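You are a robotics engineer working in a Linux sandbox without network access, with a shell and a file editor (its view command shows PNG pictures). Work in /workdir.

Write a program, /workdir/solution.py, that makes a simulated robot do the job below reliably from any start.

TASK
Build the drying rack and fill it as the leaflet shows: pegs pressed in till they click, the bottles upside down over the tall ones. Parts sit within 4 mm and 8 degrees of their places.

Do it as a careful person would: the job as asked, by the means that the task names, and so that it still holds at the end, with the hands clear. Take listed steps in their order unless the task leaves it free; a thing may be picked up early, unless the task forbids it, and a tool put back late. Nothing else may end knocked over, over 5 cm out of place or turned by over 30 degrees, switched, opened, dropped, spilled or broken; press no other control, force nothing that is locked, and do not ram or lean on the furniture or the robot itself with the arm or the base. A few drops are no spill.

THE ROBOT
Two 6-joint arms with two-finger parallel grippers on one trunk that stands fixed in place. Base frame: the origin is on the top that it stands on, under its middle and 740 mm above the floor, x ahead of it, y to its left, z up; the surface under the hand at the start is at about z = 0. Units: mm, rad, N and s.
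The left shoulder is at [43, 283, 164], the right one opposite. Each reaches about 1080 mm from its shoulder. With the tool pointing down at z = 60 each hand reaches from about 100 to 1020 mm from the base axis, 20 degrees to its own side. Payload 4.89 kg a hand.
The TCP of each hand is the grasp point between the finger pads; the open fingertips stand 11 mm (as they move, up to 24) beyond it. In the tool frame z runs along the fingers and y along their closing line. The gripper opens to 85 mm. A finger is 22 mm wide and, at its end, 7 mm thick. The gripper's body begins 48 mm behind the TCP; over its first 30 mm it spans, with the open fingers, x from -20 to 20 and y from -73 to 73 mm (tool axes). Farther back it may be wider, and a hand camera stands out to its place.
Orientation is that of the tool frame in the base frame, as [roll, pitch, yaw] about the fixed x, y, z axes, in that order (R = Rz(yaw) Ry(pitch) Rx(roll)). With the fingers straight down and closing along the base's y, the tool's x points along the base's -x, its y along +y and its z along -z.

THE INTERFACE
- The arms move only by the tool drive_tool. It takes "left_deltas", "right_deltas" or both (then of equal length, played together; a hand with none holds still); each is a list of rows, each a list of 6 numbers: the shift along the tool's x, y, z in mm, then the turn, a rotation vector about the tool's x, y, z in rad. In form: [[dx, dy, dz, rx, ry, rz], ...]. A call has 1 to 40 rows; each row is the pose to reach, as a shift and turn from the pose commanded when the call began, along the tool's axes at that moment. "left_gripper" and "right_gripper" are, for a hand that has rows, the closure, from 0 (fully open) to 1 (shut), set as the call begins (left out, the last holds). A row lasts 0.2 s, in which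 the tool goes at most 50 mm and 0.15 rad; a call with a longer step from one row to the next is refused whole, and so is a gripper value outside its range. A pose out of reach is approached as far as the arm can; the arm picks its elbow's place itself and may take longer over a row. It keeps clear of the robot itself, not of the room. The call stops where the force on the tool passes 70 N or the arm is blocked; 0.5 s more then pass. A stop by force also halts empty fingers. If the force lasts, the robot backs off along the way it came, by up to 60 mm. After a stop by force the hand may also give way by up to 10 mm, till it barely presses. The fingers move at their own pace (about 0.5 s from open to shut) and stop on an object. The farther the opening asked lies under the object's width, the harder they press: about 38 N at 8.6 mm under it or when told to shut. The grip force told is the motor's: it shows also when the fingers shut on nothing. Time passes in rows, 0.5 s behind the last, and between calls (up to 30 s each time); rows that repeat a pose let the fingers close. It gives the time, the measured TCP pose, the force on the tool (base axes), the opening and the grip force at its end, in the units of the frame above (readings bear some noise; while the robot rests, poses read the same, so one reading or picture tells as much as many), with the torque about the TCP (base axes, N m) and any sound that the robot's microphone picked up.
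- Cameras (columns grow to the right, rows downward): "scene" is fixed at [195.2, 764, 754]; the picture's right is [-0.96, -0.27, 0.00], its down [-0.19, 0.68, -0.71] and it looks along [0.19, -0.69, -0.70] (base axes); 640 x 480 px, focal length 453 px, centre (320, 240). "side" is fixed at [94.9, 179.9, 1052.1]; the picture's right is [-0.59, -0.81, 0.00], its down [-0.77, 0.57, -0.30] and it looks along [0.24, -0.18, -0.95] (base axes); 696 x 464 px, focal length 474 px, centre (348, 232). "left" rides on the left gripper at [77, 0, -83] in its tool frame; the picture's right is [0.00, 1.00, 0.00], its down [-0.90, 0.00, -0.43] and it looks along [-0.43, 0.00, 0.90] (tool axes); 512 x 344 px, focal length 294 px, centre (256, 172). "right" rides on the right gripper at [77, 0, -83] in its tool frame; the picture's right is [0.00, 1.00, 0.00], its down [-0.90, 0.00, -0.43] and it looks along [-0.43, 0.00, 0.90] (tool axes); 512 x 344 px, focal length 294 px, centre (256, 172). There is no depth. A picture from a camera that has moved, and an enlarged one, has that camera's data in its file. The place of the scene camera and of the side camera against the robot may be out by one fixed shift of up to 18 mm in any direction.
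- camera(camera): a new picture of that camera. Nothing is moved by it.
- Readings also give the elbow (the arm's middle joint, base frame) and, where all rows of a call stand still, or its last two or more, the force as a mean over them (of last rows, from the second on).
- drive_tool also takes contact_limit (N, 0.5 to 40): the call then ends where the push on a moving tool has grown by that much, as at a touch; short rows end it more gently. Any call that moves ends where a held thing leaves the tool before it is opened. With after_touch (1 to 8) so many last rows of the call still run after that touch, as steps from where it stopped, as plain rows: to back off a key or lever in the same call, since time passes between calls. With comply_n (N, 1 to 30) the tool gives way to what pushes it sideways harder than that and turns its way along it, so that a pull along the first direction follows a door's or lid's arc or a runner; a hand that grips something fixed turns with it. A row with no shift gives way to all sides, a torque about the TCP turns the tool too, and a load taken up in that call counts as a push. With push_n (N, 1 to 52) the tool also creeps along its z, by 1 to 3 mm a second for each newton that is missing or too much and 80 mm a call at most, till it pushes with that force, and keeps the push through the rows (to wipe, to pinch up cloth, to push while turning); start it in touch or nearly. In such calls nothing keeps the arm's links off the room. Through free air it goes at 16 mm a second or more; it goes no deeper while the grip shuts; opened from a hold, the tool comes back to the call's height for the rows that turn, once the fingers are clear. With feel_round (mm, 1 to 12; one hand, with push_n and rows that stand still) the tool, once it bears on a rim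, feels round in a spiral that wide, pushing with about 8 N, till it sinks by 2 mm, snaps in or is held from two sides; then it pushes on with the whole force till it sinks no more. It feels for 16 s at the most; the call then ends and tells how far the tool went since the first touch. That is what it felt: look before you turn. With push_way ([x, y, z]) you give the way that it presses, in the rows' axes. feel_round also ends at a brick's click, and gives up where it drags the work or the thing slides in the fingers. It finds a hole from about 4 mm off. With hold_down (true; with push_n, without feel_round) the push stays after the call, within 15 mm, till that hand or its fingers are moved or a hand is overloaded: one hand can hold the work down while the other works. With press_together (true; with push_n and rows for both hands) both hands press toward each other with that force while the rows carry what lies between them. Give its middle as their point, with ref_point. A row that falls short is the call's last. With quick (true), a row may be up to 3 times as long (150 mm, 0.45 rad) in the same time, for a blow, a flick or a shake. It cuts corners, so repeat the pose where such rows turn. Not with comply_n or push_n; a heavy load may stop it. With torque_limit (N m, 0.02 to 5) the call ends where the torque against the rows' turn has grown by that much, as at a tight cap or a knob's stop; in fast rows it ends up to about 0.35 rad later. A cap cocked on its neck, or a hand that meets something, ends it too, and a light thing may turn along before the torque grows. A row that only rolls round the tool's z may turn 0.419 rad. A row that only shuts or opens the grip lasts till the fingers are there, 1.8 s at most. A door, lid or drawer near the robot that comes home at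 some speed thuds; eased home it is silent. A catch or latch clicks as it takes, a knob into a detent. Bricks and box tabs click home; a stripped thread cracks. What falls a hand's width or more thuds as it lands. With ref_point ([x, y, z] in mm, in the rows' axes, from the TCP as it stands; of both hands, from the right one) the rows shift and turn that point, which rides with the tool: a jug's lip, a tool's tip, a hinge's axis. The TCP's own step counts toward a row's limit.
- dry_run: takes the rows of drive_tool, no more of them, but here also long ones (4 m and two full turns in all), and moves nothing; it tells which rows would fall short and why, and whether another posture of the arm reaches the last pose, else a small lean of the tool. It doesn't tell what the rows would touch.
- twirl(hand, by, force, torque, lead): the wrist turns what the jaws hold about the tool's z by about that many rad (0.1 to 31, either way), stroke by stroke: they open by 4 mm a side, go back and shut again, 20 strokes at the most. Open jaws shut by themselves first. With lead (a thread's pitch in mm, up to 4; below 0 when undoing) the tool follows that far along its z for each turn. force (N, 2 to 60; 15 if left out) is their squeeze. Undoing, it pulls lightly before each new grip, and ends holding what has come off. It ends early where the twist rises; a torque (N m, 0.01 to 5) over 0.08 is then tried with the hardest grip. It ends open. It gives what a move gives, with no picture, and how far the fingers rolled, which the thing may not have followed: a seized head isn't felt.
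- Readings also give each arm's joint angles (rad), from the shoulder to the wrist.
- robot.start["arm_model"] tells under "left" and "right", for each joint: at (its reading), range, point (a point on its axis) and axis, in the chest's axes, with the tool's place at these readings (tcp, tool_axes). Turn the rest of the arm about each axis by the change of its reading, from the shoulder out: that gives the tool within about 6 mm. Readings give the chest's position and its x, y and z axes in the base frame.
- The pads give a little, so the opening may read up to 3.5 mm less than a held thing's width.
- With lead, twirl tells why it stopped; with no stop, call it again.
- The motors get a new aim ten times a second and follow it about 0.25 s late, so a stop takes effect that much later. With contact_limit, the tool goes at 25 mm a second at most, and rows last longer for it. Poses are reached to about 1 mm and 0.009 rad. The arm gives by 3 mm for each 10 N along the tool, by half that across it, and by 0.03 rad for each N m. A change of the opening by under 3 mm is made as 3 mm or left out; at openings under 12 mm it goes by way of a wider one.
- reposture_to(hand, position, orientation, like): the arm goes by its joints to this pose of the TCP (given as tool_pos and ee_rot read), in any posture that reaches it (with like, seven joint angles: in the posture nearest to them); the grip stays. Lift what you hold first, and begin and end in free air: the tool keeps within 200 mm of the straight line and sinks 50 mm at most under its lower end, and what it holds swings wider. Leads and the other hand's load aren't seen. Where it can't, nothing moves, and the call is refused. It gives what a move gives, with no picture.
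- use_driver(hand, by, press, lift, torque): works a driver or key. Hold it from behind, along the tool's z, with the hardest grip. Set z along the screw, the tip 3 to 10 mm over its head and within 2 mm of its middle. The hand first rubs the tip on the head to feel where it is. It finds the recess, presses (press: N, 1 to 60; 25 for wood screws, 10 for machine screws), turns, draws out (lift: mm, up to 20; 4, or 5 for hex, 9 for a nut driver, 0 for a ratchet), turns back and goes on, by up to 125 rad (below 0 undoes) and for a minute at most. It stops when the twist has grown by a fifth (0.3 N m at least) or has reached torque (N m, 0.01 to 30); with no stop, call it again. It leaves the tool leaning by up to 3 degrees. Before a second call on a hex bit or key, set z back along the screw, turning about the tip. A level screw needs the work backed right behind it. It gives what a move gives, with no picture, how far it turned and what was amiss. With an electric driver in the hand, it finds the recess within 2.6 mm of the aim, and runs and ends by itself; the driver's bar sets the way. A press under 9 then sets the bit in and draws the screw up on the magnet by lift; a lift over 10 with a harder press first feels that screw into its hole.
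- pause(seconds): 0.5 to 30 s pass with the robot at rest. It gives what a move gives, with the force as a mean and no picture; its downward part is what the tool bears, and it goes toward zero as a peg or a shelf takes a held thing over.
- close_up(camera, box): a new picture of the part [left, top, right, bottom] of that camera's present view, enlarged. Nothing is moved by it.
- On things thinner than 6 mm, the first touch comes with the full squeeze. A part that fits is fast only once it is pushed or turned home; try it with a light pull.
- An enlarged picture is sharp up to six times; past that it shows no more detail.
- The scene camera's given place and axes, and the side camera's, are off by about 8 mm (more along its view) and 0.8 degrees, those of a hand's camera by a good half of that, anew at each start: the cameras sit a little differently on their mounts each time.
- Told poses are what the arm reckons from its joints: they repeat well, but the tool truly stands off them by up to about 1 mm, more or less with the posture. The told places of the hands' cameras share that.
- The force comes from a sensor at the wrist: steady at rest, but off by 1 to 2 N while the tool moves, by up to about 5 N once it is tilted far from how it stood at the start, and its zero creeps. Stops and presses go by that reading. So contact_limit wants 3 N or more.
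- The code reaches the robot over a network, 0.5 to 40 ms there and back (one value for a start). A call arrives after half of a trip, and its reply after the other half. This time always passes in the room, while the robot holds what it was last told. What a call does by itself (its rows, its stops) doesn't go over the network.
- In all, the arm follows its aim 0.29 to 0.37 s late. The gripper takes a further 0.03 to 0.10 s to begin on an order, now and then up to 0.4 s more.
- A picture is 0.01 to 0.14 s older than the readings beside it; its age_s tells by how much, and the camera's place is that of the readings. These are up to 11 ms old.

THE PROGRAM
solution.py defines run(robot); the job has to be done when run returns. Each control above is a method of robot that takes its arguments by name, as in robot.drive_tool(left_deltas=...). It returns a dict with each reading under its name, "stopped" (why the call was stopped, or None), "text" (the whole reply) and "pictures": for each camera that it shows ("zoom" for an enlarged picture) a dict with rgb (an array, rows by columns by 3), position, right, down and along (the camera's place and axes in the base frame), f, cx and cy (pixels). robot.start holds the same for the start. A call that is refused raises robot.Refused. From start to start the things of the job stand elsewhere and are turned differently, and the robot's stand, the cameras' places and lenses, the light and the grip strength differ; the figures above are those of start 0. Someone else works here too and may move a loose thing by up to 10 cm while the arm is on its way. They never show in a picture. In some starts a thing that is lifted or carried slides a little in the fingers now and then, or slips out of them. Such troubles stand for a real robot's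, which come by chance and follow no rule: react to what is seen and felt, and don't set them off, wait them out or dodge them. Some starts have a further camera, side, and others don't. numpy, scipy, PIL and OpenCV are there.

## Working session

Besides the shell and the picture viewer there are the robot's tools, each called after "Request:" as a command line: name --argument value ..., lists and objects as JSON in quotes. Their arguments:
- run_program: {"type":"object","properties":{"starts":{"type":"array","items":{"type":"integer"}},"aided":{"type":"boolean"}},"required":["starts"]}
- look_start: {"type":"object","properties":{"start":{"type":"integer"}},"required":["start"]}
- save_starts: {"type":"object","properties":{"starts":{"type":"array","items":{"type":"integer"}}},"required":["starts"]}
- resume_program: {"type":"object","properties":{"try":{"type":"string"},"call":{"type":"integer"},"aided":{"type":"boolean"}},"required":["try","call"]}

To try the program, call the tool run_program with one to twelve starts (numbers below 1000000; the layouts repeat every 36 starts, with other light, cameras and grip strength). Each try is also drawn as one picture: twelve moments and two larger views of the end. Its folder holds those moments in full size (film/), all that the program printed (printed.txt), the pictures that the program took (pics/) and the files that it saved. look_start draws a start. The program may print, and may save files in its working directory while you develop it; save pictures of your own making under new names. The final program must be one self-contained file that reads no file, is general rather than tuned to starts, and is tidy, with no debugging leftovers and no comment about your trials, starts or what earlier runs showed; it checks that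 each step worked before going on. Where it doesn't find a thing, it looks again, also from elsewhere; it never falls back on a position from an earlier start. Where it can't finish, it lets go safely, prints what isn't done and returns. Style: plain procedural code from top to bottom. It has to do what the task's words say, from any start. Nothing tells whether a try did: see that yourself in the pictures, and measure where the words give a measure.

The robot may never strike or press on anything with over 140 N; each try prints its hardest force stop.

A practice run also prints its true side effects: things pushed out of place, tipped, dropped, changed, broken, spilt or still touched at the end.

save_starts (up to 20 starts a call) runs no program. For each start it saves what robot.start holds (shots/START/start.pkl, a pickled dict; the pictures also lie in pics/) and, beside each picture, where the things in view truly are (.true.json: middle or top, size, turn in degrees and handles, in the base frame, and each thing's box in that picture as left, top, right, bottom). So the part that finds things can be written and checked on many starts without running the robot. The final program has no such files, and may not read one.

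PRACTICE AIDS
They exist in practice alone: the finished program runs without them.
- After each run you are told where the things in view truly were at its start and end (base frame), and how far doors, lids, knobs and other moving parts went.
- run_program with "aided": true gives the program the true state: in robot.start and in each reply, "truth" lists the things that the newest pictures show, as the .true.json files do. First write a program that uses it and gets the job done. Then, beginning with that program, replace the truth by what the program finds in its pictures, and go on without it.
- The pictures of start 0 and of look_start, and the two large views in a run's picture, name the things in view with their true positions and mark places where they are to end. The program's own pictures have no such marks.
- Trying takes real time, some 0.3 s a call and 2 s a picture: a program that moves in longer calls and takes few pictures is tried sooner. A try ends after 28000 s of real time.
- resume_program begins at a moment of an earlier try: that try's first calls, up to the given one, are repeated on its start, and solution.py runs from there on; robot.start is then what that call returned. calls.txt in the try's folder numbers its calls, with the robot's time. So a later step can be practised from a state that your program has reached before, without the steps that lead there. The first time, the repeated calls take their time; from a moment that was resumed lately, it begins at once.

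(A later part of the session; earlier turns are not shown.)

```bash
cd /workdir; grep -v scan runs/019_start24/log.txt | tail -60; wc -l dev/*.py
```

```text
beyond 7 tip-z 10.9 9.6 ring-z 17.1 ask 37 gap 37.6 grip 0.7 0.6 v3 m0.85 d[ 0.31  0.06 -2.9 ] 0.5deg
   after d[-0.43 -0.46  0.01] 0.2deg 0.95
beyond 7 tip-z 11.3 9.8 ring-z 17.1 ask 34 gap 34.7 grip 0.7 0.9 v6 m0.61 d[ 1.2  -0.1  -2.48] 1.4deg
   after d[ 0.   -0.75  0.01] 0.1deg 0.96
beyond 7 tip-z 11.4 9.5 ring-z 17.1 ask 31 gap 31.2 grip 1.3 1.3 v9 m0.53 d[ 0.86  0.53 -1.45] 2.4deg
   after d[-0.24 -0.38  0.01] 0.2deg 0.95
beyond 7 tip-z 11.1 9.1 ring-z 17.1 ask 27 gap 28.0 grip 2.5 2.4 v12 m0.51 d[ 0.75  0.07 -1.16] 2.7deg
   after d[-0.44  0.02 -0.  ] 0.1deg 0.96
beyond 4.5 tip-z 13.8 12.4 ring-z 17.1 ask 37 gap 36.8 grip 0.7 0.1 v15 m0.42 d[-3.36 -0.34 -1.63] 2.9deg
   #442 right {'contact_limit': 3} pos [ 314.3 -201.5   42.7] F [ 0.7 -0.4  1.8] gap 36.8 grip 0.1 | stopped in row 3 (right hand): touch
   after d[ 0.94 -0.72  0.01] 0.1deg 0.96
beyond 4.5 tip-z 13.9 12.2 ring-z 17.1 ask 34 gap 33.6 grip 1.2 0.1 v18 m0.43 d[-3.34 -0.44 -1.56] 3.0deg
   #459 right {'contact_limit': 3} pos [ 315.2 -202.7   43. ] F [0.5 0.5 1.2] gap 33.6 grip 0.1 | stopped in row 3 (right hand): touch
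   after d[ 0.79 -0.08  0.01] 0.1deg 0.96
beyond 4.5 tip-z 13.8 11.9 ring-z 17.1 ask 31 gap 31.2 grip 1.2 1.5 v21 m0.53 d[ 0.78  0.41 -1.42] 2.2deg
   after d[-0.6  -0.31  0.  ] 0.1deg 0.95
   #483 right {'contact_limit': 3} pos [ 270.4 -239.7   29.3] F [0.3 0.4 1.5] gap 34.4 grip 1.3 | stopped in row 12 (right hand): touch
   dropped d[-0.33 -0.48  0.  ] 0.0deg 0.94
   #492 right {'contact_limit': 3} pos [ 270.5 -240.2   27.4] F [-0.2 -0.7  1.3] gap 47.7 grip 0.1 | stopped in row 7 (right hand): touch
beyond 5 tip-z 6.0 6.0 ring-z 9.1 ask 39 gap 39.7 grip 0.9 0.1 v25 m0.48 d[-2.86 -0.8  -1.99] 3.2deg
   #500 right {'contact_limit': 3} pos [ 270.4 -240.4   34.4] F [0.7 0.  1.8] gap 39.7 grip 0.3 | stopped in row 3 (right hand): touch
   after d[-0.67 -0.72  0.01] 0.0deg 0.94
   #509 right {'contact_limit': 3} pos [ 269.2 -240.4   27.3] F [ 0.1 -0.7  1.2] gap 47.7 grip 0.0 | stopped in row 7 (right hand): touch
beyond 5 tip-z 5.9 6.2 ring-z 9.2 ask 37 gap 38.4 grip 0.7 0.1 v28 m0.48 d[-3.11 -0.45 -1.75] 3.3deg
   #517 right {'contact_limit': 3} pos [ 269.3 -241.4   35.1] F [ 0.2 -0.6  1.2] gap 36.0 grip 0.4 | stopped in row 3 (right hand): touch
   after d[ 0.01 -2.23  0.  ] 0.0deg 0.94
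   #524 right {'contact_limit': 3} pos [ 269.4 -243.2   27.5] F [-0.6 -0.8  4.8] gap 47.2 grip 0.2 | stopped in row 7 (right hand): touch
beyond 5 tip-z 6.1 6.1 ring-z 9.2 ask 34 gap 33.9 grip 0.9 0.0 v31 m0.81 d[-1.63 -0.34 -4.68] 2.4deg
   #532 right {'contact_limit': 3} pos [ 269.  -243.2   35.2] F [ 1.2 -0.1  1. ] gap 33.9 grip 0.1 | stopped in row 3 (right hand): touch
   after d[ 0.3  -0.13  0.02] 0.1deg 0.94
   #541 right {'contact_limit': 3} pos [ 270.  -243.5   27.2] F [0.  0.3 1.1] gap 47.2 grip 0.2 | stopped in row 7 (right hand): touch
beyond 5 tip-z 5.8 5.8 ring-z 9.2 ask 31 gap 31.2 grip 2.1 0.0 v34 m0.80 d[-1.46 -1.32 -4.53] 2.7deg
   #549 right {'contact_limit': 3} pos [ 269.5 -243.2   35.3] F [-5.9 -0.6 16.4] gap 31.2 grip 0.1 | stopped in row 3 (right hand): touch
   after d[ 0.38 -0.67  0.02] 0.0deg 0.95
   #558 right {'contact_limit': 3} pos [ 270.  -243.7   27.5] F [ 0.7 -0.2  1.2] gap 47.2 grip 0.0 | stopped in row 7 (right hand): touch
beyond 5 tip-z 6.1 5.9 ring-z 9.2 ask 27 gap 26.4 grip 2.8 3.3 v37 m0.44 d[ 0.46 -0.32 -1.3 ] 3.1deg
   #566 right {'contact_limit': 3} pos [ 269.3 -244.3   29.7] F [ 0.4 -0.3  1.7] gap 26.4 grip 3.3 | stopped in row 3 (right hand): touch
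   after d[-0.77 -0.48  0.01] 0.0deg 0.93
    47 dev/ba1.py
    34 dev/ba2.py
    27 dev/col1.py
    80 dev/dbg.py
    20 dev/e1.py
    40 dev/e2.py
    37 dev/e3.py
    37 dev/e4.py
    39 dev/e5.py
    43 dev/e6.py
     8 dev/e7.py
     8 dev/e8.py
    37 dev/e9.py
     8 dev/ed.py
   122 dev/kin0.py
    38 dev/off.py
   459 dev/p1_geometry.py
   102 dev/p2_motion.py
   249 dev/p3_vision.py
   224 dev/p4_finding.py
   245 dev/p5_planning.py
   553 dev/p6_handling.py
    14 dev/pix.py
    16 dev/rect.py
     6 dev/show.py
    16 dev/t1.py
    26 dev/t2.py
    32 dev/t3.py
    23 dev/t4.py
    34 dev/t5.py
    29 dev/t6.py
     6 dev/t7.py
    32 dev/t8.py
    18 dev/vs.py
  2709 total
```

```bash
cd /workdir; cat dev/p1_geometry.py dev/p2_motion.py
```

```text
"""Build the drying rack as the leaflet shows and fill it.

The hand cameras are calibrated on the sockets of the deck. Every part is then found by its colour and
outline, gripped, passed to the other hand if it has to be turned over, put in, and looked at again.
Lengths are in mm; poses are 4 x 4 matrices in the base frame.
"""
import collections
import functools
import itertools

import cv2
import numpy as np
from scipy.optimize import least_squares
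from scipy.spatial.transform import Rotation

X, Y, Z = np.eye(3)
HANDS = ("left", "right")
OTHER = {"left": "right", "right": "left"}

# Parts as (height, radius) outlines about the axis that points up in the finished rack.
OUTLINES = {
    "green peg": [(0, 2.7), (1, 3.6), (8, 3.6), (8, 6.1), (80, 6.1), (86, 3.5)],
    "yellow peg": [(0, 2.7), (1, 3.6), (8, 3.6), (8, 6.5), (42, 6.4), (48, 3.6)],
    "holder": [(0, 16.25), (61.5, 16.25)],
    "collar": [(0, 19.7), (18, 19.7), (18, 16.2), (0, 16.2), (0, 19.7)],
    "seal": [(0, 19.7), (6, 19.7), (6, 14.3), (0, 14.3), (0, 19.7)],
    "bottle": [(0, 16.0), (14, 16.0), (18, 19.6), (24, 22.0), (109, 22.0), (112, 19.5)],
    "brush": [(0, 8.0), (85, 8.0), (85, 10.7), (124, 10.9), (128, 2.0)],
}
LENGTH = {kind: max(h for h, _ in outline) for kind, outline in OUTLINES.items()}
RADIUS = {kind: max(r for _, r in outline) for kind, outline in OUTLINES.items()}
RINGS = ("collar", "seal")
BRISTLES = 84.0
MOUTHS = {"bottle": (-1, 12.5), "holder": (1, 13.2)}
SOCKET = [(0, 7.75), (7.8, 7.75)]

# For each kind of part: the width that the fingers meet, how far under it they are sent, the heights between
# which they may bear, how much of that they must cover, and how far the part is lowered straight into place.
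WIDTH = {"deck": 8.4, "green peg": 12.2, "yellow peg": 13.0, "holder": 32.5, "collar": 39.4, "seal": 39.4,
         "bottle": 44.0, "brush": 21.5}
SQUEEZE = {"deck": 9, "green peg": 13, "yellow peg": 13, "holder": 7, "collar": 7, "seal": 8, "bottle": 7, "brush": 7}
SHANK = {"green peg": (9, 80), "yellow peg": (8, 42), "holder": (0, 61), "collar": (0, 18), "seal": (0, 6),
         "bottle": (24, 109), "brush": (86, 124)}
LEAST_BITE = {"green peg": 8, "yellow peg": 6, "holder": 12, "collar": 8, "seal": 3.5, "bottle": 12, "brush": 15}
LEAD_IN = {"deck": 30, "green peg": 25, "yellow peg": 25, "holder": 25, "collar": 62, "seal": 62, "bottle": 100,
           "brush": 75}

# How high above its place a part may come to a touch, and the parts that fit too closely to go in by sight alone.
SEATED = {"deck": 2.0, "green peg": 5.8, "yellow peg": 5.8, "holder": 3.0, "collar": 3.5, "seal": 3.5, "bottle": 4.0,
          "brush": 5.0}
TIGHT = ("deck", "green peg", "yellow peg", "holder")
DETENT = 3.7

# The deck, from the middle of its upper face, with x toward the green row.
DECK_HALF = (71.5, 111.5)
DECK_THICKNESS = 5.6
DECK_LEVEL = 23.6
SOCKET_HEIGHT = 7.8
YELLOW_SOCKETS = [(-42, 81), (-42, 27), (-42, -27), (-42, -81)]
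GREEN_SOCKETS = [(40, 84), (40, 26), (40, -32)]
HOLDER_SEAT = (40, -85)
TAB = ((-6, 2.4), (-22, 22), (0, 30.4))
SEATS = {"deck": [(0, 0)], "green peg": GREEN_SOCKETS, "yellow peg": YELLOW_SOCKETS, "holder": [HOLDER_SEAT],
         "collar": YELLOW_SOCKETS[:2], "seal": YELLOW_SOCKETS[2:], "bottle": GREEN_SOCKETS, "brush": [HOLDER_SEAT]}
STEPS = [(kind, seat) for kind, seats in SEATS.items() for seat in seats]

# The tray, and the board that it is fixed on, from the middle of the tray at table level.
TRAY_HALF = (75.6, 115.5)
TRAY_RIM = 26.0
BOARD = ((-124, 183), (-405, 400), (0, 6))
STANDS = ([(-95, 195 + 55 * i, 10.7, 16) for i in range(4)] + [(-90, -170 - 55 * i, 10.7, 16) for i in range(3)]
          + [(62, -335, 13.5, 22)])
RAILS = [((-27, 17), (y - 12, y + 12), (6, 14)) for y in (-180, -255)]
CHOCKS = [((-83, 83), (-42, 42), (6, 16)), ((-42, 42), (-123, 123), (6, 16))]
FURNITURE = [((410, 900), (-2000, 2000), (-100, 2000)), ((363, 900), (345, 2000), (305, 2000)),
             ((85, 900), (-2000, -620), (490, 2000)), ((85, 900), (-2000, 2000), (880, 2000))]
UNEXPLORED = [((480, 900), (-400, 450), (0, 290)), ((680, 900), (-2000, 2000), (0, 2000)),
              ((350, 900), (-2000, -490), (490, 2000)), ((630, 900), (225, 2000), (305, 2000))]
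SEARCH_SPOTS = [(330, 130), (300, 440), (130, 260), (330, -180), (380, -480), (130, -260), (520, -330), (500, 420),
                (130, 0), (200, -650), (200, 650)]
LEAFLET_MIDDLE, LEAFLET_FACING = (282, 0, 138), (-268, 0, 145)
ABOVE_THINGS = 135.0
BLOCKS = {"deck": (DECK_HALF, -2.5, 0), "tray": (TRAY_HALF, 6, TRAY_RIM), "leaflet": ((152, 210), -2, 0)}

# A colour lies within bounds on redness, yellowness and lightness: each row, ending in a constant, is above 0.
COLOURS = {
    "yellow": [(-18, 7, 0, -1.5), (0, 7, 0, -3.0), (15, 0, 0, 0.6)],
    "green": [(-12, 0, 0, -0.5), (3, 7, 0, -0.7)],
    "teal": [(-15, 0, 0, -1.7), (-3, -7, 0, 0.7)],
    "orange": [(15, -4.8, 0, -0.9), (-3, 9, 0, -3.3)],
    "pink": [(10, -4, 0, -0.9), (3, -9, 0, 3.3)],
    "blue": [(-8, -10, 0, 0.5), (25, -5, 0, 1.2), (0, 0, 5, -1.8)],
    "black": [(0, 0, -5, 2.8), (0, -7, -4, 3.9), (15, 0, 0, 1.0)],
    "white": [(0, -12, 0, 1.6), (0, 0, 4, -3.0), (20, 0, 0, 1.0)],
}
COLOUR = {"green peg": "green", "yellow peg": "yellow", "holder": "teal", "collar": "black", "seal": "orange",
          "bottle": "blue", "brush": "pink", "deck": "white", "tray": "teal", "leaflet": "white"}
WOOD = np.array([1.3, 1.0, 0.66])
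PICTURE = np.array([512.0, 344.0])
ROUND = np.array([(np.cos(a), np.sin(a), 0) for a in np.arange(24) * np.pi / 12])

# The right arm; the left one is its mirror image.
SHOULDER = np.array([60.0, -420.0, 164.0])
UPPER_ARM, FOREARM, SIDE_STEP, WRIST, TOOL = 425.0, 392.0, 134.0, 100.0, 242.0
JOINT_LOW = np.array([-2.9, -1.6, 0.25, -1.08, 0.3, -2.98])
JOINT_HIGH = np.array([2.9, 1.9, 2.8, 4.7, 2.8, 2.98])
JOINT_LEVERS = np.array([750.0, 750.0, 550.0, 330.0, 280.0, 110.0])
LIMB_RADII = np.array([60.0, 61.0, 52.0, 59.0, 42.0, 42.0, 42.0, 41.0])
LIMB_BERTHS = np.array([0.0, 0.0, 15.0, 22.0, 22.0, 22.0, 22.0, 22.0])
FULL_GAP = 85.0
FAR = 130.0
PARKED = [np.array([pan, -0.35, 1.85, 1.5, 1.57, 0.0]) for pan in (-0.35, -1.3, -2.5)]

job = {}


class Trouble(Exception):
    """A step has not worked out; it may be tried again."""


class Impasse(Exception):
    """The job cannot go on."""


# ---------------------------------------------------------------- poses

def unit(v):
    return np.asarray(v, float) / np.linalg.norm(v, axis=-1, keepdims=True)


def frame(place, z=Z, x=X):
    """The pose at a place with this z axis, its x axis as near to x as can be."""
    z = unit(z)
    y = np.cross(z, x)
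    y = unit(y if np.linalg.norm(y) > 1e-6 else np.cross(z, np.roll(x, 1)))
    pose = np.eye(4)
    pose[:3] = np.column_stack([np.cross(y, z), y, z, place])
    return pose


def turn(vector, place=(0, 0, 0)):
    """The pose of a rotation vector and a place; also of many at once."""
    rotation = Rotation.from_rotvec(vector).as_matrix()
    pose = np.zeros(rotation.shape[:-2] + (4, 4))
    pose[..., :3, :3], pose[..., :3, 3], pose[..., 3, 3] = rotation, place, 1
    return pose


def shifted(pose, by):
    pose = np.array(pose)
    pose[..., :3, 3] += by
    return pose


def apply(pose, points):
    return np.asarray(points, float) @ np.swapaxes(pose[..., :3, :3], -1, -2) + pose[..., None, :3, 3]


def steps(start, ends):
    """The shifts and rotation vectors from one pose to others, along its own axes."""
    relative = np.linalg.inv(start) @ ends
    return relative[..., :3, 3], Rotation.from_matrix(relative[..., :3, :3]).as_rotvec()


def angle(a, b):
    return np.degrees(np.arccos(np.clip(np.dot(unit(a), unit(b)), -1, 1)))


def straight(start, end, step=45.0):
    """Poses on the straight way to the end pose."""
    shift, rotation = steps(start, end)
    count = int(max(np.linalg.norm(shift) / step, np.linalg.norm(rotation) / 0.14)) + 1
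    shares = np.linspace(0, 1, count + 1)[1:, None]
    return start @ turn(shares * rotation, shares * shift)


# ---------------------------------------------------------------- kinematics

def mirror(hand):
    return np.array([1.0, -1.0 if hand == "left" else 1.0, 1.0, 1.0])


def forward(hand, joints):
    """The tool pose, and the two ends of each limb from the base to the gripper."""
    q = [np.asarray(joints, float)[..., i, None] for i in range(6)]
    out, side = np.cos(q[0]) * X + np.sin(q[0]) * Y, np.cos(q[0]) * Y - np.sin(q[0]) * X
    shoulder = SHOULDER + 0 * out
    elbow = shoulder + UPPER_ARM * (np.sin(q[1]) * out + np.cos(q[1]) * Z)
    wrist = elbow + FOREARM * (np.sin(q[1] + q[2]) * out + np.cos(q[1] + q[2]) * Z)
    pitch = q[1] + q[2] - q[3]
    link = np.cos(pitch) * out - np.sin(pitch) * Z
    z = np.cos(q[4]) * side - np.sin(q[4]) * (np.cos(pitch) * Z + np.sin(pitch) * out)
    x = -np.cos(q[5]) * link - np.sin(q[5]) * np.cross(z, link)
    knee = wrist + SIDE_STEP * side
    hub = knee + WRIST * link
    pose = np.zeros(z.shape[:-1] + (4, 4))
    pose[..., :3, :], pose[..., 3, 3] = np.stack([x, np.cross(z, x), z, hub + TOOL * z], -1), 1
    limbs = [(shoulder - 160 * Z, shoulder + 8 * Z), (shoulder, shoulder + 150 * side),
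             (shoulder + 138 * side, elbow + 138 * side), (elbow + 150 * side, elbow + 20 * side),
             (elbow + 7 * side, wrist + 7 * side), (wrist - 12 * side, knee), (knee - 18 * link, hub),
             (hub - 18 * z, hub + 110 * z)]
    flip = mirror(hand)
    return pose * np.outer(flip, flip), np.stack([np.stack(ends, -2) for ends in limbs], -3) * flip[:3]


def inverse(hand, pose):
    """The joint angles for a tool pose with the elbow up; not a number where it is out of reach."""
    pose = pose * np.outer(mirror(hand), mirror(hand))
    x, z = pose[..., :3, 0], pose[..., :3, 2]
    hub = pose[..., :3, 3] - TOOL * z - SHOULDER
    with np.errstate(invalid="ignore"):
        pan = np.arctan2(hub[..., 1], hub[..., 0]) - np.arcsin(SIDE_STEP / np.hypot(hub[..., 0], hub[..., 1]))
        out = np.cos(pan)[..., None] * X + np.sin(pan)[..., None] * Y
        pitch = np.arctan2(-(z * out).sum(-1), -z[..., 2])
        link = np.cos(pitch)[..., None] * out - np.sin(pitch)[..., None] * Z
        wrist = hub - WRIST * link
        ahead, up = (wrist * out).sum(-1), wrist[..., 2]
        elbow = np.arccos((ahead ** 2 + up ** 2 - UPPER_ARM ** 2 - FOREARM ** 2) / (2 * UPPER_ARM * FOREARM))
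        lift = np.arctan2(ahead, up) - np.arctan2(FOREARM * np.sin(elbow), UPPER_ARM + FOREARM * np.cos(elbow))
        bend = (lift + elbow - pitch + 1.3) % (2 * np.pi) - 1.3
        swing = np.arccos((z * np.cross(Z, out)).sum(-1))
        roll = np.arctan2(-(x * np.cross(z, link)).sum(-1), -(x * link).sum(-1))
    return np.stack([pan, lift, elbow, bend, swing, roll], -1)


def in_range(joints):
    return ((joints > JOINT_LOW) & (joints < JOINT_HIGH)).all(-1)


def tool(hand):
    rotation = Rotation.from_euler("xyz", job["now"][hand + "_ee_rot"])
    return turn(rotation.as_rotvec(), job["now"][hand + "_tool_pos"])


def posture(hand):
    return np.delete(job["now"][hand + "_joint angles"], 2)


def gap(hand):
    return job["now"][hand + "_finger_gap"]


def fingertip(opening):
    """How far the fingertips stand beyond the TCP at this opening."""
    return np.sqrt(57.5 ** 2 - (opening / 2 - 5.7) ** 2) - 33.3


# ---------------------------------------------------------------- room for the arms

def box(pose, spans):
    """A solid as one row: middle, axes, half sizes, whether it is round, and the thickness of its skin."""
    spans = np.array(spans, float)
    return np.r_[apply(pose, [spans.mean(1)])[0], pose[:3, :3].T.ravel(), np.diff(spans)[:, 0] / 2, 0, 0]


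def cylinder(start, end, radius, skin=0.0):
    start, end = np.asarray(start, float), np.asarray(end, float)
    axes = frame(start, end - start)[:3, :3]
    return np.r_[(start + end) / 2, axes.T.ravel(), radius, radius, np.linalg.norm(end - start) / 2, 1, skin]


CAMERA = frame((77, 0, -83), (-0.4302, 0, 0.9028), Y)
MAST = [cylinder((0, 0, 0), (0, 0, 70), 48), box(np.eye(4), ((-105, 68), (-20, 20), (75, 105))),
        cylinder((0, 0, 97), (-170, 0, 870), 0, 20), cylinder((-170, 0, 800), (-170, 0, 930), 0, 70)]


def distances(points, solids):
    """The signed distance from each point to the nearest of the solids."""
    solids = np.array(solids).reshape(-1, 17)
    low, high = points.reshape(-1, 3).min(0), points.reshape(-1, 3).max(0)
    reach = (np.abs(solids[:, 3:12].reshape(-1, 3, 3)) * solids[:, 12:15, None]).sum(1) + solids[:, 16:] + FAR
    solids = solids[((solids[:, :3] + reach > low) & (solids[:, :3] - reach < high)).all(1)].astype(np.float32)
    if not len(solids):
        return np.full(points.shape[:-1], FAR)
    points = points.astype(np.float32)
    a, b, c = [np.abs(points @ solids[:, i:i + 3].T - (solids[:, :3] * solids[:, i:i + 3]).sum(1)) for i in (3, 6, 9)]
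    is_round = solids[:, 15] > 0
    a = np.where(is_round, np.sqrt(a * a + b * b), a) - solids[:, 12]
    b = np.where(is_round, np.float32(-1e3), b - solids[:, 13])
    c = c - solids[:, 14]
    outside = np.sqrt(np.maximum(a, 0) ** 2 + np.maximum(b, 0) ** 2 + np.maximum(c, 0) ** 2)
    return (outside + np.minimum(np.maximum(np.maximum(a, b), c), 0) - solids[:, 16]).min(-1)


def finger_boxes(opening):
    """The spans of the two pads and of the plates behind them, in the tool frame."""
    half, tip = opening / 2, fingertip(opening)
    return [((-width, width), sorted((side * (half + near), side * (half + far))), (tip - 40, tip - short))
            for side in (1, -1) for width, near, far, short in ((11, 0, 7.5, 0), (7.5, 7.5, 13, 4.5))]


@functools.lru_cache(64)
def hand_balls(opening):
    """Balls (x, y, z, radius) that cover the gripper and its camera, in the tool frame, without the fingers."""
    half, tip, shut = opening / 2, fingertip(opening), 1 - opening / FULL_GAP
    joint, crank = np.array([half + 24, tip - 52]), np.array([62 - 7 * shut, -87 + 24 * shut])
    knuckle, root = np.array([half + 8, tip - 47]), np.array([13, -77])
    balls = [(80, 0, -98, 22), (52, 0, -115, 10), (-42, 0, -92, 20), (-42, 0, -108, 20), (0, 0, -118, 40)]
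    for side in (1, -1):
        balls += [(0, side * 14, -70, 22), (0, side * 28, -85, 20), (0, side * (half + 15), tip - 50, 13)]
        balls += [(x, side * y, z, 9) for x in (-6, 6) for y, z in np.linspace(joint, crank, 4)]
        balls += [(x, side * y, z, 7) for x in (-11, 11) for y, z in np.linspace(knuckle, root, 3, endpoint=False)]
    return np.array(balls, float)


@functools.lru_cache(64)
def finger_points(opening):
    """Points along the edges and faces of the fingers, as balls without a radius."""
    points = []
    for across, thick, along in finger_boxes(opening):
        points += itertools.product(np.linspace(*across, 5), thick, [along[1]], [0])
        points += itertools.product(np.linspace(*across, 3), thick, along[1] - np.array([5, 12, 22, 34]), [0])
    return np.array(points)


def part_balls(thing):
    """Balls that cover a part, in its own frame."""
    if thing["kind"] == "deck":
        return np.array([(x, y, 0, 14) for x in np.linspace(-62, 62, 5) for y in np.linspace(-102, 102, 8)])
    length, radius = LENGTH[thing["kind"]], RADIUS[thing["kind"]]
    end = max(length / 2 - 0.6 * radius, 0)
    return np.array([(0, 0, z, 1.1 * radius) for z in np.linspace(-end, end, int(length / radius) + 1)])


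def part_solids(thing):
    pose = thing["pose"]
    if thing["kind"] == "deck":
        studs = [(x, y, 8.0) for x, y in YELLOW_SOCKETS + GREEN_SOCKETS] + [HOLDER_SEAT + (21.0,)]
        return ([box(pose, [(-h, h) for h in DECK_HALF] + [(-DECK_THICKNESS, 0)]),
                 box(pose, TAB)]
                + [cylinder(*apply(pose, [(x, y, 0), (x, y, SOCKET_HEIGHT)]), r) for x, y, r in studs])
    if thing["kind"] == "tray":
        x, y = TRAY_HALF
        walls = [((-x, x), sorted((s * y, s * (y - 3)))) for s in (1, -1)]
        walls += [(sorted((s * x, s * (x - 3))), (-y, y)) for s in (1, -1)]
        return [box(pose, wall + ((6, TRAY_RIM),)) for wall in walls] + [box(pose, ((-x, x), (-y, y), (6, 12)))]
    if thing["kind"] == "leaflet":
        return [box(pose, [(-h - 3, h + 3) for h in BLOCKS["leaflet"][0]] + [(-130, 2)])]
    half = LENGTH[thing["kind"]] / 2
    return [cylinder(*apply(pose, [(0, 0, -half), (0, 0, half)]), RADIUS[thing["kind"]])]


def room_solids(but=None):
    """All that stands on the table, and the furniture."""
    return job["fixtures"] + [solid for thing in job["things"] if thing is not but for solid in part_solids(thing)]


def gripper_solids(pose, opening):
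    balls = hand_balls(opening)
    solids = [np.r_[middle, np.eye(3).ravel(), 0, 0, 0, 0, radius]
              for middle, radius in zip(apply(pose, balls[:, :3]), balls[:, 3])]
    return solids + [box(pose, spans) for spans in finger_boxes(opening)]


def limb_distances(points, ends):
    """The distance of points to the middle line of a limb, for many postures at once."""
    along = (ends[:, 1] - ends[:, 0])[:, None]
    offset = points - ends[:, :1]
    share = np.clip((offset * along).sum(-1) / (along * along).sum(-1), 0, 1)
    return np.linalg.norm(offset - share[..., None] * along, axis=-1)


def arm_balls(hand, joints, opening, load=None):
    """Balls that cover an arm in many postures: their middles and radii, the limb of each, and the limbs' ends."""
    pose, limbs = forward(hand, np.atleast_2d(joints))
    counts = (0, 3, 9, 3, 10, 4, 4, 4)
    groups = [hand_balls(opening), finger_points(opening)]
    if load is not None:
        balls = part_balls(load)
        groups.append(np.column_stack([apply(load["grip"], balls[:, :3]), balls[:, 3]]))
    middles = [np.linspace(limbs[:, i, 0], limbs[:, i, 1], count, axis=1) for i, count in enumerate(counts)]
    middles += [apply(pose, balls[:, :3]) for balls in groups]
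    radii = np.concatenate([np.repeat(LIMB_RADII, counts)] + [balls[:, 3] for balls in groups])
    limb = np.repeat(np.arange(len(middles)), [m.shape[1] for m in middles])
    return np.concatenate(middles, 1), radii, limb, limbs


def leeway(hand, joints, opening, room, other=None, load=None, travelling=False):
    """By how many mm each posture keeps its safe distances; below zero where it does not.

    The columns are for the room, the arm itself, the two groups of solids of the other arm, and the height.
    A travelling arm keeps wide of everything, and high enough to pass over any part, wherever that may be put.
    """
    points, radii, limb, limbs = arm_balls(hand, joints, opening, load)
    margin = np.where(limb < 8, 10.0, np.where(limb == 8, 4.0, 0.8)) + 8.0 * travelling
    margin[limb < 3] = 3.0
    free = np.full((len(points), 5), 100.0)
    free[:, 0] = (distances(points, room) - radii - margin).min(1)
    for own, first, safe in ((0, 4, 22), (1, 4, 24), (2, 5, 40), (4, 8, 20)):
        far = limb >= first
        apart = limb_distances(points[:, far], limbs[:, own]) - radii[far] - LIMB_RADII[own] - safe
        free[:, 1] = np.minimum(free[:, 1], apart.min(1))
    if other is not None:
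        free[:, 2] = (distances(points, other[0]) - radii - 22).min(1)
        free[:, 3] = (distances(points, other[1]) - radii - np.where(limb < 8, 22, margin)).min(1)
    if travelling:
        free[:, 4] = (points[..., 2] - radii)[:, limb > 3].min(1) - ABOVE_THINGS
    return free


def other_arm(hand, joints=None, opening=None):
    """The solids of the camera mast and the other arm; and, apart from them, of its gripper and its load."""
    other = OTHER[hand]
    pose, limbs = forward(other, posture(other) if joints is None else joints)
    gripper, load = gripper_solids(pose, opening or gap(other)), job["load"][other]
    if load is not None and opening is None:
        gripper += part_solids({"kind": load["kind"], "pose": pose @ load["grip"]})
    return MAST + [cylinder(*ends, 0, radius) for ends, radius in zip(limbs, LIMB_RADII + LIMB_BERTHS)], gripper


def effort(start, joints):
    """About how many seconds it takes from one posture to others."""
    return np.linalg.norm((joints - start) * np.array([2.4, 2.0, 1.6, 1.4, 1.4, 1.3]), axis=-1)


def way_is_free(start, end, check):
    count = int(np.linalg.norm((end - start) * JOINT_LEVERS) / 18) + 2
    way = np.linspace(start, end, count)[1:]
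    return all(check(way[first::4]).all() for first in (2, 0, 1, 3) if len(way) > first)


def find_way(hand, goal, opening):
    """Postures that lead an arm to the goal through free room, by two growing trees where need be; or None."""
    start, room, other = posture(hand), room_solids(), other_arm(hand)

    def free_by(joints):
        return leeway(hand, joints, opening, room, other, job["load"][hand], travelling=True)

    ends = np.array([start, goal])
    slack = np.minimum(free_by(ends), 0) - 1

    def check(joints):
        away = np.linalg.norm((joints - ends[:, None]) * JOINT_LEVERS, axis=-1)[..., None]
        needed = slack[:, None] + np.maximum(away - 60, 0) * np.array([0.1, 0.03, 0.05, 0.1, 0.25])
        return (free_by(joints) >= np.minimum(needed.min(0), 0)).all(1)

    if way_is_free(start, goal, check):
        return [start, goal]
    random = job["random"]
    trees = [[(start, [start])], [(goal, [goal])]]
    for attempt in range(400):
        growing, facing = trees[attempt % 2], trees[1 - attempt % 2]
        aim = start + random.random() * (goal - start) + random.normal(size=6) * min(0.25 + attempt / 150, 1.0)
        node, way = min(growing, key=lambda entry: effort(entry[0], aim))
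        aim = np.clip(node + (aim - node) * min(1, 1.5 / effort(node, aim)), JOINT_LOW, JOINT_HIGH)
        if not (check(aim[None])[0] and way_is_free(node, aim, check)):
            continue
        growing.append((aim, way + [aim]))
        node, rest = min(facing, key=lambda entry: effort(entry[0], aim))
        if way_is_free(aim, node, check):
            way = (way + [aim] + rest[::-1])[::-1 if attempt % 2 else 1]
            short = [0]
            while short[-1] < len(way) - 1:
                short.append(next(i for i in range(len(way) - 1, short[-1], -1)
                                  if i == short[-1] + 1 or way_is_free(way[short[-1]], way[i], check)))
            return [way[i] for i in short]
    return None


# ---------------------------------------------------------------- moving

def drive(hand, poses, opening=None, **options):
    """Play poses as rows; tells why the call stopped, or None."""
    options[hand + "_deltas"] = np.hstack(steps(tool(hand), np.array(poses))).tolist()
    if opening is not None:
        options[hand + "_gripper"] = float(np.clip(1 - opening / FULL_GAP, 0, 1))
    job["now"] = job["robot"].drive_tool(**options)
    job["clicked"] |= "snap" in job["now"]["text"] or "click" in job["now"]["text"]
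    return job["now"]["stopped"]


def play(hand, poses, opening=None, settle=2):
    """Follow poses through free air; tells whether the tool has arrived."""
    poses = np.array(list(poses) + [poses[-1]] * settle)
    first = 0
    while first < len(poses):
        too_far = np.linalg.norm(steps(tool(hand), poses[first:first + 40])[1], axis=1) > 2.9
        count = np.argmax(too_far) if too_far.any() else len(too_far)
        stopped = drive(hand, poses[first:first + count], opening)
        if stopped:
            raise Trouble(f"the {hand} arm was stopped: {stopped}")
        first += count
        shift, rotation = steps(tool(hand), poses[first - 1])
        if np.linalg.norm(shift) > 8 or np.linalg.norm(rotation) > 0.06:
            return False
    return True


def move(hand, poses, opening=None):
    """Go straight from one pose to the next."""
    poses = [tool(hand)] + list(poses)
    if not play(hand, np.concatenate([straight(a, b) for a, b in zip(poses, poses[1:])]), opening):
        raise Trouble(f"the {hand} arm fell short of its goal")


def align(hand, pose):
    """Move to a pose, and take out what error is left."""
    for _ in range(4):
        shift, rotation = steps(tool(hand), pose)
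        if np.linalg.norm(shift) > 0.5 or np.linalg.norm(rotation) > 0.005:
            move(hand, [pose])


def follow(hand, goal, opening=None):
    """Move an arm to a posture along a free way, at the pace that the rows allow; tells whether it got there."""
    way = find_way(hand, goal, max(gap(hand), opening or 0))
    if way is None:
        return False
    exact = inverse(hand, tool(hand))
    way[0] = exact if np.isfinite(exact).all() else way[0]
    fine = np.concatenate([np.linspace(a, b, int(effort(a, b) * 60) + 2) for a, b in zip(way, way[1:])])
    poses = forward(hand, fine)[0]
    shifts, rotations = steps(poses[:-1], poses[1:])
    pace = np.maximum(np.linalg.norm(shifts, axis=1) / 47, np.linalg.norm(rotations, axis=1) / 0.14)
    rows = np.r_[0, np.cumsum(np.maximum(pace, np.abs(np.diff(fine, axis=0)).max(1) / 0.2))]
    marks = np.linspace(0, rows[-1], int(rows[-1]) + 2)[1:]
    return play(hand, forward(hand, np.column_stack([np.interp(marks, rows, q) for q in fine.T]))[0], opening)


def try_travel(hand, goal, opening=None, parked=None):
    """Bring an arm to a posture, and tell whether it got there.

    The other arm is first brought to its own, and parked if it still bars the way.
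    """
    other = OTHER[hand]
    postures = [posture(other) if parked is None else parked] + (PARKED if job["load"][other] is None else [])
    for parked in postures:
        if is_spared(hand, goal, parked, opening or gap(hand), -3):
            ready = (effort(posture(other), parked) < 0.1
                     or is_spared(other, parked, posture(hand), gap(other), -3) and follow(other, parked)
                     or follow(hand, PARKED[0]) and follow(other, parked))
            if ready and follow(hand, goal, opening):
                return True
    return False


def travel(hand, goal, opening=None, parked=None):
    if not try_travel(hand, goal, opening, parked):
        raise Trouble(f"there is no free way for the {hand} arm")


def is_spared(hand, joints, parked, opening, least=0):
    """Whether these postures of an arm keep clear of the other arm in its posture."""
    return leeway(hand, joints, opening, [], other_arm(hand, parked), job["load"][hand])[:, 2:4].min() >= least


def aside(hand, joints, opening):
    """A posture of the other arm that leaves room for these postures: its present one or a parked one; or None."""
    postures = [posture(OTHER[hand])] + PARKED
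    return next((parked for parked in postures if is_spared(hand, joints, parked, opening)), None)


def set_gap(hand, opening):
    drive(hand, [tool(hand)] * 2, opening)


def creep(hand, poses, limit=5.0):
    """Move slowly through poses, up to a touch; tells whether there was none."""
    poses = [tool(hand)] + list(poses)
    rows = np.concatenate([straight(a, b, 4.5) for a, b in zip(poses, poses[1:])])
    return not any(drive(hand, rows[first:first + 40], contact_limit=limit) for first in range(0, len(rows), 40))
```

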